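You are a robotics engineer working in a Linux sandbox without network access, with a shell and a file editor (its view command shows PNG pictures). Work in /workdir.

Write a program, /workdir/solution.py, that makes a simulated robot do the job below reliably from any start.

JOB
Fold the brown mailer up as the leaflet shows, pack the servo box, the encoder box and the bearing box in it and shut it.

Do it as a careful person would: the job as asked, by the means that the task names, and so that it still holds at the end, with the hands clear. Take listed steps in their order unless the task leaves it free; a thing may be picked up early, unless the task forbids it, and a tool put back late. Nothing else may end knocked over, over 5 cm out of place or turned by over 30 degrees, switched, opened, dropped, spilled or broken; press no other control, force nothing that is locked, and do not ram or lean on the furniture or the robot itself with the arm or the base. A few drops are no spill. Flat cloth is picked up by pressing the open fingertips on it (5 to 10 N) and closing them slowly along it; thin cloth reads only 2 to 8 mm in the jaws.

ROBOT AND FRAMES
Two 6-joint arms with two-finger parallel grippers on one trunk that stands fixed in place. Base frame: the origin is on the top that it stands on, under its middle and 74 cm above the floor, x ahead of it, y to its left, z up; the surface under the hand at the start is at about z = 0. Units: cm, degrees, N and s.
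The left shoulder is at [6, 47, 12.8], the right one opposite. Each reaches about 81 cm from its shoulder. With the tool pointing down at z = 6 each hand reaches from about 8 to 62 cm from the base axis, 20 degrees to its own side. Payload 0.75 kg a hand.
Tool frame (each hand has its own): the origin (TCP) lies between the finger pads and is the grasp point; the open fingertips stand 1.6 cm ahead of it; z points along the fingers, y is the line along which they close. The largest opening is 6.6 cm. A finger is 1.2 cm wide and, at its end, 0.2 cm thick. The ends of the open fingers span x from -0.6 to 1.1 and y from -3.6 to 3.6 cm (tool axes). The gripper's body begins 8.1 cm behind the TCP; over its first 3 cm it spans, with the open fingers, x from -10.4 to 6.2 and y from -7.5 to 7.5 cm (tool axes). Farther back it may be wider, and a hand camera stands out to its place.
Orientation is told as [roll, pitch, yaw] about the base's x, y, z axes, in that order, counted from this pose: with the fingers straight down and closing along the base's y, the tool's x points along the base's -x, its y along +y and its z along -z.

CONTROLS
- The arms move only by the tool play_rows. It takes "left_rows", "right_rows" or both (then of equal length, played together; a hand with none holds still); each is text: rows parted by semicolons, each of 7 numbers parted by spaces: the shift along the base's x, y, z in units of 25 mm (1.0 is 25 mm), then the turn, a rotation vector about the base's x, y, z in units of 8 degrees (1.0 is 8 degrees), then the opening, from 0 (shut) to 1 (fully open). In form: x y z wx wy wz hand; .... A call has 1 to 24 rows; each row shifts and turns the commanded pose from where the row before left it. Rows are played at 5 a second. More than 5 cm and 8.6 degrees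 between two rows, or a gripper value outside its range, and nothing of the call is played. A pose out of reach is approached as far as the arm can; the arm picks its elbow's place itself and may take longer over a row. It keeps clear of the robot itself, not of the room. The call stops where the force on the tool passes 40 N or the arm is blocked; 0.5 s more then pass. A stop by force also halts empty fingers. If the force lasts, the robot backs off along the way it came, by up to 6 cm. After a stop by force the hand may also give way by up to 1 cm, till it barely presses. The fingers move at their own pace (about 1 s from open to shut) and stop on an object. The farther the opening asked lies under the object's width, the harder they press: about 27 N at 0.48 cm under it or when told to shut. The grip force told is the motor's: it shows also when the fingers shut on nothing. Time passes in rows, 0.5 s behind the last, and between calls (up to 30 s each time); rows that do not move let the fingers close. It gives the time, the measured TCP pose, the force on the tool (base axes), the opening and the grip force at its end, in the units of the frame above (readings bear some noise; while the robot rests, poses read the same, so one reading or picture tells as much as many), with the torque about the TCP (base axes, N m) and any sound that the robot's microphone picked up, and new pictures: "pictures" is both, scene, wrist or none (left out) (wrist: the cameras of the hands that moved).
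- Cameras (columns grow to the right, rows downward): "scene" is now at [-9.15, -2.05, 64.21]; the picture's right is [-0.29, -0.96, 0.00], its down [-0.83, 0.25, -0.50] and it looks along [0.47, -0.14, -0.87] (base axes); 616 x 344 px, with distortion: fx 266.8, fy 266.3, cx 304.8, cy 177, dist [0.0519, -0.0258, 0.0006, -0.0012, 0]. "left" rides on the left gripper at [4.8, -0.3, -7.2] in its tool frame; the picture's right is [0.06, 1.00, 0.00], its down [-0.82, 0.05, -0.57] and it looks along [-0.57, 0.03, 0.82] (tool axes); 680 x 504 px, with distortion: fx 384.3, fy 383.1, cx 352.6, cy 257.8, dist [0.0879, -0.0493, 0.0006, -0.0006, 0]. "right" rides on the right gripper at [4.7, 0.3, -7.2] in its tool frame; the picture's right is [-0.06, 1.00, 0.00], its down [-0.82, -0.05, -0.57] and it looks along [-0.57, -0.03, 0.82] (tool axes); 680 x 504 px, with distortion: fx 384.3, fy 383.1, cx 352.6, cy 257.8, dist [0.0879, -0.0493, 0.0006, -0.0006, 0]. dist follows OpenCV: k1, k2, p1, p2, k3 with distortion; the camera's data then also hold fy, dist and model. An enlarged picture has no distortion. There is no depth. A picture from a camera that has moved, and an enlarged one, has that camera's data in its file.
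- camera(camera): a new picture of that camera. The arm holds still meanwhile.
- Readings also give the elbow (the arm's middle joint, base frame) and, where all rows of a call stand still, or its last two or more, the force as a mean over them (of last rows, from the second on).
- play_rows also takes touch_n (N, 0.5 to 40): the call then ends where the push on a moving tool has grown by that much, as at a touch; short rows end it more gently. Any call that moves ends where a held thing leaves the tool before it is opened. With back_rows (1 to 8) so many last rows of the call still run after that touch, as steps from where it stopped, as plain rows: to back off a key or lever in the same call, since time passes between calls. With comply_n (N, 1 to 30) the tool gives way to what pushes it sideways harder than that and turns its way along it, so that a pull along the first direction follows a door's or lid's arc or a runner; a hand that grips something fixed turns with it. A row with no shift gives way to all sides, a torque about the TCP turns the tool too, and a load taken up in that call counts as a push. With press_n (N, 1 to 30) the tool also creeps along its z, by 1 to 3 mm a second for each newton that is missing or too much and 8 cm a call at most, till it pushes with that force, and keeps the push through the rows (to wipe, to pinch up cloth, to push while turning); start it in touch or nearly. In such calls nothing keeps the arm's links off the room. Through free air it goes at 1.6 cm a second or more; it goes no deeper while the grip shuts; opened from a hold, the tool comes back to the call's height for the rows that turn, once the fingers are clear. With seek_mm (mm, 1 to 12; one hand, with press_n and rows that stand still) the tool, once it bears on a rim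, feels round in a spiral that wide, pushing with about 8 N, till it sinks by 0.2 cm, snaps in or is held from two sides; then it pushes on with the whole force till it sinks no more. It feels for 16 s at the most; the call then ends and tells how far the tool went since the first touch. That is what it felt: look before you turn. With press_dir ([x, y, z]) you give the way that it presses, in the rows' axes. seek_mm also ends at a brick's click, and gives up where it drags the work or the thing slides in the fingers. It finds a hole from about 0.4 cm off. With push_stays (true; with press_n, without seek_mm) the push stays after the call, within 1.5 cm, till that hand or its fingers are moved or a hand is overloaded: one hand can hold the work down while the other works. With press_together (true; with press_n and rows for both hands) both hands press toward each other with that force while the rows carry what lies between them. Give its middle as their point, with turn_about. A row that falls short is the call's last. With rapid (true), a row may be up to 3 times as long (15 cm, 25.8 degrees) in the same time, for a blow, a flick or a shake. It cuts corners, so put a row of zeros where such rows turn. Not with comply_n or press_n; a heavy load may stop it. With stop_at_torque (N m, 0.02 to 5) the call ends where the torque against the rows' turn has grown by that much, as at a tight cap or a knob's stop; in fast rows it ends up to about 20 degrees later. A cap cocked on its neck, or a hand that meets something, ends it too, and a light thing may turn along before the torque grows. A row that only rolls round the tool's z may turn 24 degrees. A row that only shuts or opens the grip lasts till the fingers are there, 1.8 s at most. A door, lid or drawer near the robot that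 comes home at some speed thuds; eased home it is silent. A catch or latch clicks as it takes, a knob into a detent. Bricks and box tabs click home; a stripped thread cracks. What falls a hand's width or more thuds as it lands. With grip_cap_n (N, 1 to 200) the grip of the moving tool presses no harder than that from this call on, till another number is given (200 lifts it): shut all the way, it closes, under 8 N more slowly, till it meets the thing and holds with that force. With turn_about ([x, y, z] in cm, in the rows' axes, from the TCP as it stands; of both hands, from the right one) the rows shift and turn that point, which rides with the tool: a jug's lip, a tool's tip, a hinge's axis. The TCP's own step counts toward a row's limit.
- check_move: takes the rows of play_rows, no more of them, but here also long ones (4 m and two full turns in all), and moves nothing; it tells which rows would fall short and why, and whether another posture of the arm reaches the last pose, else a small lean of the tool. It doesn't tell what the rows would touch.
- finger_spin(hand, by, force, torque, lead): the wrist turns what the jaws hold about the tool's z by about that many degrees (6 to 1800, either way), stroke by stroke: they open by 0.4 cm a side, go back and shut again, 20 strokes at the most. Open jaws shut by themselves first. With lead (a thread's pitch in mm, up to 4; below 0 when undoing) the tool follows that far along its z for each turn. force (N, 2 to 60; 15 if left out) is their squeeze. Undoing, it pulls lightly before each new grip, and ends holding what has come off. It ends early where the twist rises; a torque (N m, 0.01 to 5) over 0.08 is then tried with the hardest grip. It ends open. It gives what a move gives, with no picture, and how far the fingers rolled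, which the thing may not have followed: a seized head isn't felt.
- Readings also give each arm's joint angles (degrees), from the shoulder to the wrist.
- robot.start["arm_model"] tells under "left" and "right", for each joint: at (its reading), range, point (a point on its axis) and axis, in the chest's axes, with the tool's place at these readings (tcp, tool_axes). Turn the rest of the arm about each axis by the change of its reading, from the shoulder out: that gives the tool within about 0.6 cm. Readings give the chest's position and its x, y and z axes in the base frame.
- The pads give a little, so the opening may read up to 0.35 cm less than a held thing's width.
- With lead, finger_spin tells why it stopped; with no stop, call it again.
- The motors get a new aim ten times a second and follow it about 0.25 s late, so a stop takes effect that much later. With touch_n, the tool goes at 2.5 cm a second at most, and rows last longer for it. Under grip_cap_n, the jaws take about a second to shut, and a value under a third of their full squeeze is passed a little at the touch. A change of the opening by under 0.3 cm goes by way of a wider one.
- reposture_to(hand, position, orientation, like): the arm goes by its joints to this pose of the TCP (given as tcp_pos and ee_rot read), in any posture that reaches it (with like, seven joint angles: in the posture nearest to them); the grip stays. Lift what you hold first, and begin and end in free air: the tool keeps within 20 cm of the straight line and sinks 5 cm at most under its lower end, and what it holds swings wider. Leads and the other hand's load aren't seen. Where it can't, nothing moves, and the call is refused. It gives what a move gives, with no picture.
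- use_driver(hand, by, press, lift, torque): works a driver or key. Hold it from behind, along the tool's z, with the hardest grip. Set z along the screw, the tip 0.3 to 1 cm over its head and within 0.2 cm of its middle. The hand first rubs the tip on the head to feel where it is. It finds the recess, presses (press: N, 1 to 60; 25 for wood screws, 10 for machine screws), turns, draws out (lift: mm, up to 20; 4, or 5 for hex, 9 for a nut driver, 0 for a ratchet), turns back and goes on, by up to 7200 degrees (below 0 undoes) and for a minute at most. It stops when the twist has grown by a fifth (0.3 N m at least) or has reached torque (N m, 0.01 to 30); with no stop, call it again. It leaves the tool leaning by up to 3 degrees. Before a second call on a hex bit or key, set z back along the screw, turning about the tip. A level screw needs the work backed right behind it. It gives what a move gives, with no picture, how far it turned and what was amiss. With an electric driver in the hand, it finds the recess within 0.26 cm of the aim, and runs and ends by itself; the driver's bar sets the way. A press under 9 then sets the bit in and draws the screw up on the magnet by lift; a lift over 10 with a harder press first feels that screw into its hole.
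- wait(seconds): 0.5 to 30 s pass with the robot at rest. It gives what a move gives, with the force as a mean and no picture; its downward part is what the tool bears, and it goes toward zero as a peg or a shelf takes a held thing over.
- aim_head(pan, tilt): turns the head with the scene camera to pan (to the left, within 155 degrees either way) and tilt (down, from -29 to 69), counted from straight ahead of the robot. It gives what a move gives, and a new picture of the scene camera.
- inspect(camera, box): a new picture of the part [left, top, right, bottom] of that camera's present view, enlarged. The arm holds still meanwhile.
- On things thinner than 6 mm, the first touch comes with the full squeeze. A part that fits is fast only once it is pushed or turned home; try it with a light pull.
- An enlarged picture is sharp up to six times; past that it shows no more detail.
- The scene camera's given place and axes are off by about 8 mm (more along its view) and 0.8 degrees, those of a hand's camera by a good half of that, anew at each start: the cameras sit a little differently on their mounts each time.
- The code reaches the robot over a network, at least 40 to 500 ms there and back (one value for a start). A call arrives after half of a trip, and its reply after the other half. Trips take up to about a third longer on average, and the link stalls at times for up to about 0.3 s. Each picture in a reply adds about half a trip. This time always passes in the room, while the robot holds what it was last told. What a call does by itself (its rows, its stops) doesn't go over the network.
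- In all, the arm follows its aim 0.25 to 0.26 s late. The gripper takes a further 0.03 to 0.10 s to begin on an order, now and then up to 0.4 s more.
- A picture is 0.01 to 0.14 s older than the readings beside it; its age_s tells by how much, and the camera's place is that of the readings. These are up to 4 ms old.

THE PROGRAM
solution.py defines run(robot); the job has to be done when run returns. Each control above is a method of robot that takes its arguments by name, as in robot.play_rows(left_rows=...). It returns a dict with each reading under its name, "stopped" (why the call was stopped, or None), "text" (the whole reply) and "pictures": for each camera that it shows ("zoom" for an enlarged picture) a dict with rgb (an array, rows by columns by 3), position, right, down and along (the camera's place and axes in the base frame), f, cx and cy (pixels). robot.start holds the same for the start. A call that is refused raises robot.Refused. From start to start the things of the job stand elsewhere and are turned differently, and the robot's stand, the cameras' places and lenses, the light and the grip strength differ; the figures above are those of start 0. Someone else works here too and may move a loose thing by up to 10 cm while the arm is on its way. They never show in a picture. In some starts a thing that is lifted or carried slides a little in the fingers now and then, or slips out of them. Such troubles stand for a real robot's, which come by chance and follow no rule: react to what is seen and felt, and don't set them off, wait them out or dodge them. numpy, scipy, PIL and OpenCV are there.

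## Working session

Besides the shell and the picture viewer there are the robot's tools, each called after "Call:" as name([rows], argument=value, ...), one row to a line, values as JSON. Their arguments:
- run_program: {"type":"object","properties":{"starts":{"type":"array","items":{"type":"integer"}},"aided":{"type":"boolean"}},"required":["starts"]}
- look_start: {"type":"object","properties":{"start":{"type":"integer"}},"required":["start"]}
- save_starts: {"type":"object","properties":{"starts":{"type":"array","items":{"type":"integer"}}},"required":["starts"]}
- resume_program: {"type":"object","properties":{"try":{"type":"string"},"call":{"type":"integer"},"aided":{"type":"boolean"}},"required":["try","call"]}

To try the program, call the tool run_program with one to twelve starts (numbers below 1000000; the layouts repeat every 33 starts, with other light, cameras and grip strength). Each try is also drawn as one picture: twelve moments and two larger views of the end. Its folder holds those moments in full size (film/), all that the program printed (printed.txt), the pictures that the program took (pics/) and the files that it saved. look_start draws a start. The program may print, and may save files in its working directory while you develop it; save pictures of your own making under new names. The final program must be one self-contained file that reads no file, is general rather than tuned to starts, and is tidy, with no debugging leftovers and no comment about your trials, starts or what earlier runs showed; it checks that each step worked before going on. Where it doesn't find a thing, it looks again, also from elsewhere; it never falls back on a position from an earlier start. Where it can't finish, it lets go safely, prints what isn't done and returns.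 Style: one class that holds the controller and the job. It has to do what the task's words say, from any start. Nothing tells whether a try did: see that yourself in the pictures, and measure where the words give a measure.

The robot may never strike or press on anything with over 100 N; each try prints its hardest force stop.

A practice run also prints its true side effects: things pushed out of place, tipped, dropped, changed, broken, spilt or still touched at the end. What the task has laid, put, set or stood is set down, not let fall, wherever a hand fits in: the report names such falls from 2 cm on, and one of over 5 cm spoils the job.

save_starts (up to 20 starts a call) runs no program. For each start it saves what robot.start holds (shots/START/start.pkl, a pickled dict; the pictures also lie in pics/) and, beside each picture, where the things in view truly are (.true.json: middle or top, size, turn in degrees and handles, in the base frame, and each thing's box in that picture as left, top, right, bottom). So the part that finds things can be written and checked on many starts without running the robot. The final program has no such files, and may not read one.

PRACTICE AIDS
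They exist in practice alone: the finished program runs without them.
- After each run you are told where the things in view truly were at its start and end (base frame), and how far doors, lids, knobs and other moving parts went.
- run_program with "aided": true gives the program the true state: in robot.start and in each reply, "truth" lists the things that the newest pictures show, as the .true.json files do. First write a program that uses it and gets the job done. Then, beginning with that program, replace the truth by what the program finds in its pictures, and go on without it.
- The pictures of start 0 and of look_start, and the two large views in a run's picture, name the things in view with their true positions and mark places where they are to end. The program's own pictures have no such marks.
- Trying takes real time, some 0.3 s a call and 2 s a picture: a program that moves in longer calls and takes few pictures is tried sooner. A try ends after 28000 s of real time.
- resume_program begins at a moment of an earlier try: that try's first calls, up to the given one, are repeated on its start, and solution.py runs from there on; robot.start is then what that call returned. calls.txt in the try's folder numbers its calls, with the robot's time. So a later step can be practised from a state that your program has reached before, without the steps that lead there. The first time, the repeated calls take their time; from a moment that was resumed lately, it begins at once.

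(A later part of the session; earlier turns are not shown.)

```bash
cd /workdir && wc -l src/*.py tools/*.py dev/logged.py
```

```text
   125 src/00_head.py
   101 src/10_model.py
    82 src/15_vision.py
   259 src/20_motion.py
   303 src/30_sight.py
   511 src/40_skills.py
   170 src/50_boxes.py
     4 src/90_run.py
     7 tools/build.py
    17 tools/calfit.py
     8 tools/calls.py
    55 tools/camfit.py
    66 tools/clear.py
    56 tools/dry.py
    38 tools/fitarm.py
    42 tools/fitkp.py
    24 tools/geo.py
    18 tools/leaf.py
    21 tools/lib.py
    62 tools/opt.py
     9 tools/pics.py
     7 tools/tr.py
    24 tools/vis.py
     8 tools/where.py
    75 dev/logged.py
  2092 total
```

```bash
cd /workdir && cat src/00_head.py src/10_model.py src/15_vision.py
```

```text
"""Folds a roll-end mailer from its flat blank, packs three small boxes in it and shuts it.

Flat card offers the fingers no edge to get under, so each panel is first brought over the table's
front edge. Creases spring back, so each is folded well past square and held, while the other hand
pins the mailer down. The mailer is followed in the pictures with a model of its hinged panels.

Units are cm and degrees. The mailer's own frame has its origin in the middle of the floor,
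x toward the front wall (the one with the notch) and z up.
"""
import re
from types import SimpleNamespace

import cv2
import numpy as np
from scipy.optimize import least_squares
from scipy.spatial.distance import cdist
from scipy.spatial.transform import Rotation

HANDS = ("left", "right")
OTHER = {"left": "right", "right": "left"}
JOINTS = [0, 1, 3, 4, 5, 6]
FULL_OPENING = 6.6
TIP = 1.6
X, Y, Z = np.eye(3)
DOWN = [0, 0, -1]
MAST, BASE = 4.0, 9.0
REACH_PER_DEGREE = np.array([0.8, 0.8, 0.7, 0.3, 0.4, 0.2])
FOLDED = np.array([180, 180, 160, 180, 180, 180])

# How far each joint trails its aim: dead band, its growth with the weight's torque, and sag.
DEAD_BAND = np.array([0.2, 0.42, 0.45, 0.32, 0.3, 0.32])
DEAD_BAND_PER_NM = np.array([0, 0.12, 0, 0, 0, 0])
SAG_PER_NM = np.array([0, 0.22, 0.08, 0.66, 0.3, 0])


def vec(*values):
    return np.array(values, float)


def unit(v):
    v = np.asarray(v, float)
    return v / np.linalg.norm(v)


def cos(degrees):
    return np.cos(np.radians(degrees))


def sin(degrees):
    return np.sin(np.radians(degrees))


def between(value, *rows):
    """Interpolates the other columns of a table by its first."""
    table = np.array(rows, float)
    return [np.interp(value, table[:, 0], column) for column in table.T[1:]]


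def steps(start, end, size):
    """Even steps of about a given size that lead from a start, which is left out, to an end."""
    return np.linspace(start, end, max(int(round(abs(end - start) / size)), 1) + 1)[1:]


def skew(v):
    return np.array([[0, -v[2], v[1]], [v[2], 0, -v[0]], [-v[1], v[0], 0]])


def turn(axis, degrees):
    """Rotation matrix about a unit axis."""
    k = skew(axis)
    return np.eye(3) + sin(degrees) * k + (1 - cos(degrees)) * k @ k


def from_rotvec(degrees):
    return Rotation.from_rotvec(degrees, degrees=True).as_matrix()


def to_rotvec(matrix):
    return Rotation.from_matrix(matrix).as_rotvec(degrees=True)


def tool_axes(along, closing):
    """Tool orientation with the fingers along one direction and closing along another."""
    z = unit(along)
    y = unit(closing - z * np.dot(closing, z))
    return np.column_stack([np.cross(y, z), y, z])


def read_axes(roll_pitch_yaw):
    return Rotation.from_euler("xyz", roll_pitch_yaw, degrees=True).as_matrix() @ np.diag([-1.0, 1, -1])


def forward(arm, q):
    """TCP, tool axes, joint points and joint axes of an arm at the joint angles q."""
    rot, shift = np.eye(3), np.zeros(3)
    points, axes = np.empty((6, 3)), np.empty((6, 3))
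    for i in range(6):
        points[i], axes[i] = rot @ arm.points[i] + shift, rot @ arm.axes[i]
        rot = rot @ turn(arm.axes[i], q[i] - arm.at[i])
        shift = points[i] - rot @ arm.points[i]
    return rot @ arm.tcp + shift, rot @ arm.tool, points, axes


def inverse(arm, tcp, tool, q):
    """Joint angles near q that bring the TCP to a pose, and what is left of the error."""
    q = np.array(q, float)
    for _ in range(40):
        place, rot, points, axes = forward(arm, q)
        error = np.r_[tcp - place, 20 * np.radians(to_rotvec(tool @ rot.T))]
        if np.linalg.norm(error) < 2e-3:
            break
        jac = np.vstack([np.cross(axes, place - points).T, 20 * axes.T])
        step = np.degrees(jac.T @ np.linalg.solve(jac @ jac.T + 0.01 * np.eye(6), error))
        q += step / max(1, np.abs(step).max() / 20)
    return q, np.linalg.norm(error)


def weight_torque(arm, q):
    """Torque (N m) of the arm's own weight about each joint."""
    tcp, tool, points, axes = forward(arm, q)
    torque = np.zeros(6)
    for centre, mass, count in ((points[2], 0.8, 2), (points[4], 0.6, 3), (tcp - 12 * tool[:, 2], 0.7, 6)):
        lever = centre - points[:count]
        torque[:count] += 0.0981 * mass * (lever[:, 0] * axes[:count, 1] - lever[:, 1] * axes[:count, 0])
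    return torque
CARD = 0.3
WALL_X, EAR_Y, SIDE_Y, TOP_Y, INNER_Y, END_Y = 6.65, 10.5, 10.82, 18.15, 18.81, 25.9
FRONT_X, LID_X, TUCK_X, WING_Y = 13.9, -14.0, -26.85, 9.67
SIDES = {"left": 1, "right": -1}
WALLS = ("back", "front")
WALL_WORK_Y = -16.5
PACKING_PLACE = (23, -3, 0)
PARKING_PLACES = [(28, 52), (28, 42.5), (20, 56), (28, -52), (20, -56)]
BOXES = {"encoder box": SimpleNamespace(colour="green", length=7.0, width=4.0, height=1.6, slot=0.3, lean=-5),
         "bearing box": SimpleNamespace(colour="red", length=5.6, width=3.4, height=1.6, slot=5.5, lean=7),
         "servo box": SimpleNamespace(colour="blue", length=6.2, width=4.4, height=1.7, slot=-5.2, lean=-7)}


def blank_panels():
    """The panels of the flat blank: parent, a point of the crease, the way out from it, and outline."""
    def mirrored(half):
        return half + [(x, -y) for x, y in half[::-1]]

    def across(half):
        return half + [(-x, y) for x, y in half[::-1]]

    notch = [(FRONT_X - 1.05 * cos(a), 1.05 * sin(a)) for a in (15, 50, 90)]
    panels = {
        "floor": (None, (0, 0), (1, 0), mirrored([(WALL_X, SIDE_Y), (-WALL_X, SIDE_Y)])),
        "front": ("floor", (WALL_X, 0), (1, 0), mirrored(notch + [(FRONT_X, EAR_Y), (WALL_X, EAR_Y)])),
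        "back": ("floor", (-WALL_X, 0), (-1, 0), mirrored([(-WALL_X, EAR_Y), (LID_X, EAR_Y)])),
        "lid": ("back", (LID_X, 0), (-1, 0), mirrored([(LID_X, WING_Y), (TUCK_X, WING_Y)])),
        "tuck": ("lid", (TUCK_X, 0), (-1, 0),
                 mirrored([(TUCK_X, 9.25), (-31.6, 9.25), (-32.6, 8.98), (-33.33, 8.25), (-33.6, 7.25)]))}
    ear = [(13.72, EAR_Y), (13.55, 14.25), (12.15, 16.75), (7.35, 16.75), (6.95, 16.35), (6.95, EAR_Y)]
    wing = [(-14.2, WING_Y), (-14.4, 11.2), (-15.3, 12.6), (-17.0, 14.2), (-19.9, 16.1), (-24.2, 16.1), (-26.3, WING_Y)]
    tabs = [(6.35, INNER_Y), (6.1, END_Y), (4.75, END_Y), (4.6, 26.15), (2.4, 26.15), (2.25, END_Y)]
    for side, sign in SIDES.items():
        for name, parent, crease, outline in (
                ("front ear", "front", EAR_Y, ear), ("back ear", "back", EAR_Y, [(-x, y) for x, y in ear]),
                ("wing", "lid", WING_Y, wing), ("outer", "floor", SIDE_Y, across([(6.8, SIDE_Y), (6.8, TOP_Y)])),
                ("top", f"{side} outer", TOP_Y, across([(6.35, TOP_Y), (6.35, INNER_Y)])),
                ("inner", f"{side} top", INNER_Y, across(tabs))):
            panels[f"{side} {name}"] = (parent, (0, sign * crease), (0, sign), [(x, sign * y) for x, y in outline])
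    return {name: SimpleNamespace(parent=parent, crease=vec(*crease, 0), axis=np.cross(vec(*way, 0), Z),
                                  outline=np.array(outline, float))
            for name, (parent, crease, way, outline) in panels.items()}


PANELS = blank_panels()


def panel_pose(state, name):
    """Rotation and shift that take a panel's middle plane from the flat blank to where it is.

    A state holds the floor's place under "x", "y" and "yaw", and each crease's angle under its panel's name.
    """
    return panel_poses(state)[name]


def panel_poses(state):
    poses = {"floor": (turn(Z, state["yaw"]), vec(state["x"], state["y"], CARD / 2))}
    for name, panel in PANELS.items():
        if panel.parent:
            rot, shift = poses[panel.parent]
            folded = rot @ turn(panel.axis, state[name])
            poses[name] = folded, shift + (rot - folded) @ panel.crease
    return poses


def stacked_poses(state):
    return tuple(np.array(part) for part in zip(*panel_poses(state).values()))


def on_panel(state, name, x, y, inside=0.0):
    """Base-frame place of a point of the flat blank, a given distance to the inside of its panel."""
    rot, shift = panel_pose(state, name)
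    return shift + rot @ vec(x, y, inside)


def leaning(shaft, housing):
    """Tool axes with the wrist in one direction from the fingertips and the bulky housing toward another."""
    return tool_axes(-unit(shaft), np.cross(shaft, housing))


def hand_spheres():
    """Spheres that cover a hand: place in tool axes from the fingertips, radius, and share of the opening."""
    spheres = [(4.7, 0, -10.2, 1.5, 0), (-9.5, 0, -12.6, 2.3, 0), (-9.7, 0, -14.8, 2.4, 0), (-6, 0, -14, 2.2, 0)]
    spheres += [(-0.5, 0, -back, 3.6, 0) for back in (14, 17.5, 21.5)]
    for x in (-1, 1):
        spheres += [(1.3 * x, y, -11, 1.6, 0) for y in np.linspace(-6.3, 6.3, 6)]
        spheres += [(x * (0.4 + 0.12 * back), y * (0.1 + 0.2 * back), -back, 0.2 + 0.12 * back, y / 2)
                    for y in (-1, 1) for back in (0.2, 1.2, 2.4, 3.8, 5.4, 7.2, 9)]
    return np.array(spheres)


HAND = hand_spheres()
LOAD = np.array([(x, y, -0.3, 1.4, 0) for x in (-2.4, 0, 2.4) for y in (-1.1, 1.1)])


def arm_spheres(arm, q, opening):
    """Centres and radii of spheres that cover an arm from its fingertips up to its elbow."""
    tcp, tool, points, _ = forward(arm, q + arm.offsets)
    spheres = np.vstack([HAND, LOAD]) if arm.loaded else HAND
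    centres = tcp + (spheres[:, :3] + np.outer(spheres[:, 4], opening * Y) + TIP * Z) @ tool.T
    return np.vstack([centres, np.linspace(points[4], points[2], 7)[1:]]), np.r_[spheres[:, 3], [3.5] * 6]


def blank_layout():
    """A map of the flat blank, in cells of 1 mm, that tells which panel lies where."""
    cells = np.full((800, 800), -1, np.int16)
    for number, panel in enumerate(PANELS.values()):
        cv2.fillPoly(cells, [np.round(10 * panel.outline + 400).astype(np.int32)], number)
    return cells


def rim_samples():
    """Points along the rims of all panels: the panel's number, the place, and the way out of the panel."""
    samples = []
    for number, panel in enumerate(PANELS.values()):
        winding = np.sign(cv2.contourArea(panel.outline.astype(np.float32), oriented=True))
        for a, b in zip(panel.outline, np.roll(panel.outline, -1, axis=0)):
            count = int(np.linalg.norm(b - a) / 0.45)
            for share in (np.arange(count) + 1) / (count + 1):
                samples.append((number, *(a + share * (b - a)), 0, *(winding * np.cross(unit([*(b - a), 0]), Z))))
    samples = np.array(samples)
    return samples[:, 0].astype(int), samples[:, 1:4], samples[:, 4:]


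LAYOUT = blank_layout()
RIM_PANEL, RIM_PLACE, RIM_OUT = rim_samples()


def dot(a, b):
    return (a * b).sum(-1)


def turned(rots, vectors):
    return np.einsum("nij,nj->ni", rots, vectors)


def first_hit(eye, targets, rots, shifts):
    """For rays from the eye through targets: the share of the way at which they meet card, and which panel."""
    origins = np.einsum("pij,pi->pj", rots, eye - shifts)[:, None]
    rays = (targets - eye) @ rots
    share = -origins[..., 2] / np.where(np.abs(rays[..., 2]) < 1e-9, 1e-9, rays[..., 2])
    cells = np.clip(10 * (origins + share[..., None] * rays) + 400.5, 0, 799).astype(int)
    met = (LAYOUT[cells[..., 1], cells[..., 0]] == np.arange(len(rots))[:, None]) & (share > 0)
    share = np.where(met, share, np.inf)
    return share.min(0), share.argmin(0)


def behind(eye, targets, centres, radii):
    """Which targets are hidden from the eye by spheres."""
    centres = centres - eye
    outside = np.linalg.norm(centres, axis=1) > radii + 1.5
    centres, radii = centres[outside], radii[outside]
    lengths = np.linalg.norm(targets - eye, axis=1)[:, None]
    along = (targets - eye) @ centres.T / lengths
    nearest = np.clip(along, 0, lengths)
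    return (dot(centres, centres) - 2 * along * nearest + nearest ** 2 < radii ** 2).any(1)


def sample(image, pixels):
    pixels = pixels.astype(np.float32)
    return cv2.remap(image, pixels[..., 0], pixels[..., 1], cv2.INTER_LINEAR, borderMode=cv2.BORDER_REPLICATE)


def colour_maps(rgb):
    """Brightness and the strength of each colour that matters, on a log scale and free of the colour cast."""
    logs = np.log(cv2.GaussianBlur(rgb.astype(np.float32), (0, 0), 0.7) + 10)
    light = logs.mean(2)
    tints = logs - light[..., None]
    greys = tints[(np.abs(tints).max(2) < 0.2) & (light > 3.6)]
    red, green, blue = np.moveaxis(logs - (np.median(greys, axis=0) if len(greys) > 3000 else 0), 2, 0)
    return {"light": light, "warmth": np.exp(red) - np.exp(blue),
            "brown": np.clip(red - blue - 0.7 * np.abs(red + blue - 2 * green), -0.1, 0.55),
            "red": red - green - np.abs(green - blue), "green": green - np.maximum(red, blue),
            "blue": blue - (red + green) / 2 - np.maximum(red - green, 0)}


def label_template(length, width, cell):
    """Brightness and colour of a small box's top with a margin round it: a coloured band beside a white one."""
    y, x = np.meshgrid(*(np.arange(-round(size / 2 / cell) - 5, round(size / 2 / cell) + 6) * cell
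                         for size in (width, length)), indexing="ij")
    top = np.clip((length / 2 - np.abs(x)) / cell + 0.5, 0, 1) * np.clip((width / 2 - np.abs(y)) / cell + 0.5, 0, 1)
    band = top * np.clip((y + 0.06 * width) / cell + 0.5, 0, 1)
    return (top - 0.5 * band).astype(np.float32), band.astype(np.float32)
```

```bash
cd /workdir && cat src/20_motion.py
```

```text
class MailerJob:
    """The controller of both arms and the job that it does with them."""

    def __init__(self, robot):
        self.robot = robot
        self.reply = robot.start
        self.arms = {hand: self.describe_arm(hand) for hand in HANDS}
        self.mounts = {camera: np.zeros(6) for camera in (*HANDS, "scene")}
        self.state = dict.fromkeys([*PANELS, "x", "y", "yaw"], 0.0)
        self.edge = 45.0
        self.clicks = 0
        self.packed = set()
        self.cameras, self.overview = {}, None

    # ---------------------------------------------------------------- readings

    def describe_arm(self, hand):
        start = self.robot.start
        model, chest = start["arm_model"][hand], np.array(start["chest position"])
        axes = np.array(model["axis"])[JOINTS]
        arm = SimpleNamespace(
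            at=np.array(model["at"])[JOINTS], limits=np.array(model["range"])[JOINTS],
            points=np.array(model["point"])[JOINTS] + chest, axes=axes / np.linalg.norm(axes, axis=1)[:, None],
            tcp=np.array(model["tcp"]) + chest, tool=Rotation.from_matrix(np.array(model["tool_axes"]).T).as_matrix(),
            offsets=np.zeros(6), opening=start[hand + "_opening"], trust=0.0, loaded=False, pressing=False, pin=None)
        arm.q = arm.at.copy()
        arm.aim = arm.q - SAG_PER_NM * weight_torque(arm, arm.q)
        arm.asked = min(arm.opening, FULL_OPENING)
        arm.goal = arm.q.copy()
        return arm

    def call(self, name, **args):
        """Calls a control and takes in the readings that come back."""
        try:
            reply = getattr(self.robot, name)(**args)
        except self.robot.Refused as refusal:
            raise RuntimeError(f"{name} was refused: {refusal}") from refusal
        self.clicks += str(reply.get("heard")).count("click")
        if "left_tcp_pos" in reply:
            self.reply = reply
            for hand, arm in self.arms.items():
                q = np.array(reply[hand + "_joint angles"])[JOINTS]
                exact, _ = inverse(arm, np.array(reply[hand + "_tcp_pos"]), read_axes(reply[hand + "_ee_rot"]), q)
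                arm.q = exact if np.abs(exact - q).max() < 0.5 else q
                arm.opening = reply[hand + "_opening"]
        return reply

    def pose(self, hand):
        """Where the middle of the fingertips truly is, and the tool's axes."""
        arm = self.arms[hand]
        tcp, tool = forward(arm, arm.q + arm.offsets)[:2]
        return tcp + TIP * tool[:, 2], tool

    def goal(self, hand):
        """The fingertips' pose that the last move was meant to end in."""
        arm = self.arms[hand]
        tcp, tool = forward(arm, arm.goal + arm.offsets)[:2]
        return tcp + TIP * tool[:, 2], tool

    # ---------------------------------------------------------------- motion

    def line(self, hand, poses, step=2.5):
        """Joint path (with openings) along straight lines through poses (tip, axes, opening)."""
        arm = self.arms[hand]
        (tip, tool), opening, q = self.goal(hand), arm.asked, arm.goal + arm.offsets
        path = []
        for pose in poses:
            to_tip, to_tool, to_opening = (tuple(pose) + (None, None))[:3]
            to_tip = tip if to_tip is None else np.asarray(to_tip, float)
            to_tool = tool if to_tool is None else to_tool
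            opening = opening if to_opening is None else to_opening
            swing = to_rotvec(to_tool @ tool.T)
            count = int(np.ceil(max(np.linalg.norm(to_tip - tip) / step, np.linalg.norm(swing) / 5, 1e-9)))
            for share in np.arange(1, count + 1) / count:
                axes = from_rotvec(swing * share) @ tool
                q, error = inverse(arm, tip + (to_tip - tip) * share - TIP * axes[:, 2], axes, q)
                if error > 0.3 or np.any(np.abs(q - arm.offsets - arm.limits.mean(1)) > np.ptp(arm.limits, axis=1) / 2):
                    raise RuntimeError(f"the {hand} hand cannot reach {np.round(to_tip, 1)}")
                path.append((q - arm.offsets, opening))
            tip, tool = to_tip, to_tool
        return path

    def posture(self, hand, tip, tool, bend=1):
        """Joint angles that bring the fingertips to a pose, with the wrist bent down (1) or up (-1)."""
        arm = self.arms[hand]
        for roll in (0, 90, -90):
            q, error = inverse(arm, tip - TIP * tool[:, 2], tool, arm.at * vec(1, 1, 1, 0, 1, 0) + vec(0, 0, 0, roll, 0, 0))
            if sin(q[4]) * bend < 0:
                q[3:] = q[3] + 180, -q[4], q[5] + 180
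            q = (q - arm.offsets + 180) % 360 - 180
            if error < 0.05 and np.all((arm.limits[:, 0] < q) & (q < arm.limits[:, 1])):
                return q
        raise RuntimeError(f"the {hand} hand cannot reach {np.round(tip, 1)}")

    def swing(self, hand, corners, opening):
        """Joint path on which all joints turn evenly from one set of angles to the next."""
        arm, path = self.arms[hand], []
        for start, end in zip(corners, corners[1:]):
            poses = [forward(arm, q)[:2] for q in np.linspace(start, end, 11)]
            pace = max(max(np.linalg.norm(b[0] - a[0]) / 3.5, np.linalg.norm(to_rotvec(b[1] @ a[1].T)) / 6.5)
                       for a, b in zip(poses, poses[1:]))
            count = int(np.ceil(max(10 * pace, np.abs(end - start).max() / 9, 1)))
            path += [(q, opening) for q in np.linspace(start, end, count + 1)[1:]]
        return path

    def room(self, hand, opening):
        """A function that tells how far an arm at given joint angles is from everything else."""
        arm, other = self.arms[hand], self.arms[OTHER[hand]]
        rots, shifts = stacked_poses(self.state)
        lows, highs = (np.array([np.r_[pick(panel.outline, axis=0), 0] for panel in PANELS.values()])[:, None]
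                       for pick in (np.min, np.max))
        others, other_radii = arm_spheres(other, other.q, other.opening)

        def clearance(q):
            centres, radii = arm_spheres(arm, q, opening)
            local = (centres - shifts[:, None]) @ rots
            card = np.linalg.norm(local - np.clip(local, lows, highs), axis=2).min(0) - CARD / 2
            table = np.hypot(np.maximum(centres[:, 0] - self.edge, 0), np.maximum(centres[:, 2] - 1, 0))
            mast = np.hypot(centres[:, 0], centres[:, 1]) - MAST
            base = np.linalg.norm(centres - arm.points[1] * vec(1, 1, 0.3), axis=1) - BASE
            hands = (cdist(centres, others) - other_radii).min(1)
            return (np.min([card, table, mast, base, hands], axis=0) - radii).min()
        return clearance

    def route(self, hand, end, opening):
        """Corners of a short way by the joints to the given angles that keeps clear of everything."""
        arm = self.arms[hand]
        start, clearance = arm.goal, self.room(hand, max(opening, arm.opening))
        ends = [(q, clearance(q)) for q in (start, end)]

        def length(corners):
            return np.linalg.norm(np.diff(corners, axis=0) * REACH_PER_DEGREE, axis=1).sum()

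        def is_clear(a, b):
            count = int(length([a, b]) / 1.2) + 2
            for share in (0.5 + 0.618 * np.arange(count)) % 1:
                q = a + (b - a) * share
                needed = min([1.6] + [gap - 0.15 + 0.1 * length([q, at]) for at, gap in ends])
                if clearance(q) < needed or q[4] * np.sign(end[4]) < min(12, abs(start[4]), abs(end[4])):
                    return False
            return True

        random = np.random.default_rng(0)
        low, high = arm.limits[:, 0] + 3, np.minimum(arm.limits[:, 1] - 3, FOLDED)
        ways = [[start, end]]
        for spread in np.linspace(4, 30, 500):
            detour = spread * (random.normal(size=6) * vec(0.8, 0.6, 0.9, 0.6, 0.6, 0.6) - vec(0, 0.5, 0, 0, 0, 0))
            shares = random.choice([[0, 1], [0, 0], [1, 1], [0.5, 0.5], [0.2, 0.8]])
            ways.append([start, *(np.clip(start + (end - start) * share + detour, low, high) for share in set(shares)), end])
            ways[-1][1:-1] = sorted(ways[-1][1:-1], key=lambda q: length([start, q]))
        for corners in sorted(ways, key=length):
            if all(is_clear(a, b) for a, b in zip(corners, corners[1:])):
                return corners
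        raise RuntimeError(f"the {hand} hand finds no free way")

    def rows(self, arm, path):
        """Rows that make the arm follow a joint path, with its lag and sag made up for."""
        tcp, tool = forward(arm, arm.aim)[:2]
        last, rows = arm.q, []
        torque = weight_torque(arm, last)
        side = np.clip((arm.aim + SAG_PER_NM * torque - last) / (DEAD_BAND + DEAD_BAND_PER_NM * abs(torque)), -1, 1)
        for q, opening in path:
            torque = weight_torque(arm, q)
            side = np.clip(side + (q - last) / 0.06, -1, 1)
            aim = q + side * (DEAD_BAND + DEAD_BAND_PER_NM * abs(torque)) - SAG_PER_NM * torque
            to_tcp, to_tool = forward(arm, aim)[:2]
            shift, swing = to_tcp - tcp, to_rotvec(to_tool @ tool.T)
            excess = max(1, np.linalg.norm(shift) / 4.9, np.linalg.norm(swing) / 8.5)
            shift, swing = shift / excess, swing / excess
            tcp, tool, last = tcp + shift, from_rotvec(swing) @ tool, q
            rows.append(" ".join(f"{v:.4f}" for v in (*shift / 2.5, *swing / 8, opening / FULL_OPENING)))
        arm.aim = inverse(arm, tcp, tool, aim)[0]
        arm.goal, arm.asked = path[-1]
        return ";".join(rows)

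    def play(self, paths, free=False, **options):
        """Plays joint paths, one for each hand named. In free air, what an arm misses corrects its aim."""
        length = max(len(path) for path in paths.values())
        paths = {hand: path + path[-1:] * (length - len(path)) for hand, path in paths.items()}
        first = 0
        while first < length:
            before = {hand: self.arms[hand].q for hand in paths}
            rows = {hand + "_rows": self.rows(self.arms[hand], path[first:first + 24]) for hand, path in paths.items()}
            reply = self.call("play_rows", **rows, **options)
            if reply["stopped"]:
                for hand in HANDS:
                    self.rest(hand)
                    self.arms[hand].pin = None
                if "left the tool" not in reply["stopped"] or any(self.arms[hand].loaded for hand in paths):
                    raise RuntimeError(reply["stopped"])
                first += max(int(re.search(r"row (\d+)", reply["stopped"])[1]) - 1, 1)
                continue
            first += 24
            for hand in paths:
                arm = self.arms[hand]
                if free or any(key.startswith(hand + " hand out of reach") for key in reply):
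                    moved = np.abs(arm.q - before[hand]) > 0.3
                    arm.aim += np.where(moved, (arm.q - arm.goal) * (1 - 0.7 * arm.trust), 0)
                    arm.trust = max(arm.trust, float(moved[:3].all()))

    def rest(self, hand):
        """Takes the place where an arm has come to rest as its goal."""
        arm = self.arms[hand]
        arm.aim = arm.q - SAG_PER_NM * weight_torque(arm, arm.q)
        arm.goal, arm.trust = arm.q.copy(), 0.0

    def go(self, hand, tip, tool, opening=None, bend=1):
        """Moves through free air to a pose. The wrist bends over to its other side far from everything."""
        arm = self.arms[hand]
        end = self.posture(hand, np.asarray(tip, float), tool, bend)
        opening = arm.asked if opening is None else opening
        if end[4] * arm.q[4] < 0:
            before, after = (vec(25, -10, 115, 0, 35 * side, 0) for side in (-bend, bend))
            self.play({hand: self.swing(hand, self.route(hand, before, opening), opening)}, free=True)
            tcp, axes = forward(arm, after)[:2]
            angles = Rotation.from_matrix(axes @ np.diag([-1.0, 1, -1])).as_euler("xyz", degrees=True)
            self.call("reposture_to", hand=hand, position=tcp.tolist(), orientation=angles.tolist(),
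                      like=np.insert(after, 2, 0).tolist())
            arm.aim, arm.goal, arm.trust = after, arm.q.copy(), 0.0
        self.play({hand: self.swing(hand, self.route(hand, end, opening), opening)}, free=True)

    def move(self, hand, *poses, step=2.5, free=False, **options):
        self.play({hand: self.line(hand, poses, step)}, free, **options)

    def ease(self, hand, tip, tool, opening):
        """How comfortable a pose is for an arm: above zero it is within reach, off its limits and clear."""
        arm = self.arms[hand]
        try:
            q = self.posture(hand, tip, tool)
        except RuntimeError:
            return -np.inf
        stretch = np.linalg.norm(forward(arm, q)[2][4] - arm.points[1])
        spare = np.minimum(q - arm.limits[:, 0], np.minimum(arm.limits[:, 1], FOLDED + 4) - q).min()
        return min((56 - stretch) / 2, (q[4] - 15) / 5, spare / 5, self.room(hand, opening)(q) + 1.5)

    def back_out(self, hand, distance=9.0):
        """Takes the push off a hand and draws it back along its fingers, or else straight up."""
        arm = self.arms[hand]
        if arm.pressing:
            arm.pressing, arm.pin = False, None
            self.move(hand, *[(None,)] * 6, press_n=1, press_dir=DOWN)
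            self.rest(hand)
            self.move(hand, (self.pose(hand)[0] + 1.5 * Z,), step=0.5, free=True)
        tip, tool = self.goal(hand)
        try:
            path = self.line(hand, [(tip - distance * tool[:, 2],)], 1.5)
        except RuntimeError:
            path = self.line(hand, [(tip + distance / 2 * Z,)], 1.5)
        self.play({hand: path}, free=True)

    def stand_by(self, hand):
        """Takes a hand to its own side of the table, out of the other's way and the camera's."""
        if self.arms[hand].pressing:
            self.back_out(hand)
        tip = vec(28, 42 * SIDES[hand], 21)
        if np.linalg.norm(self.pose(hand)[0] - tip) > 3:
            self.go(hand, tip, leaning(Z, X))
```

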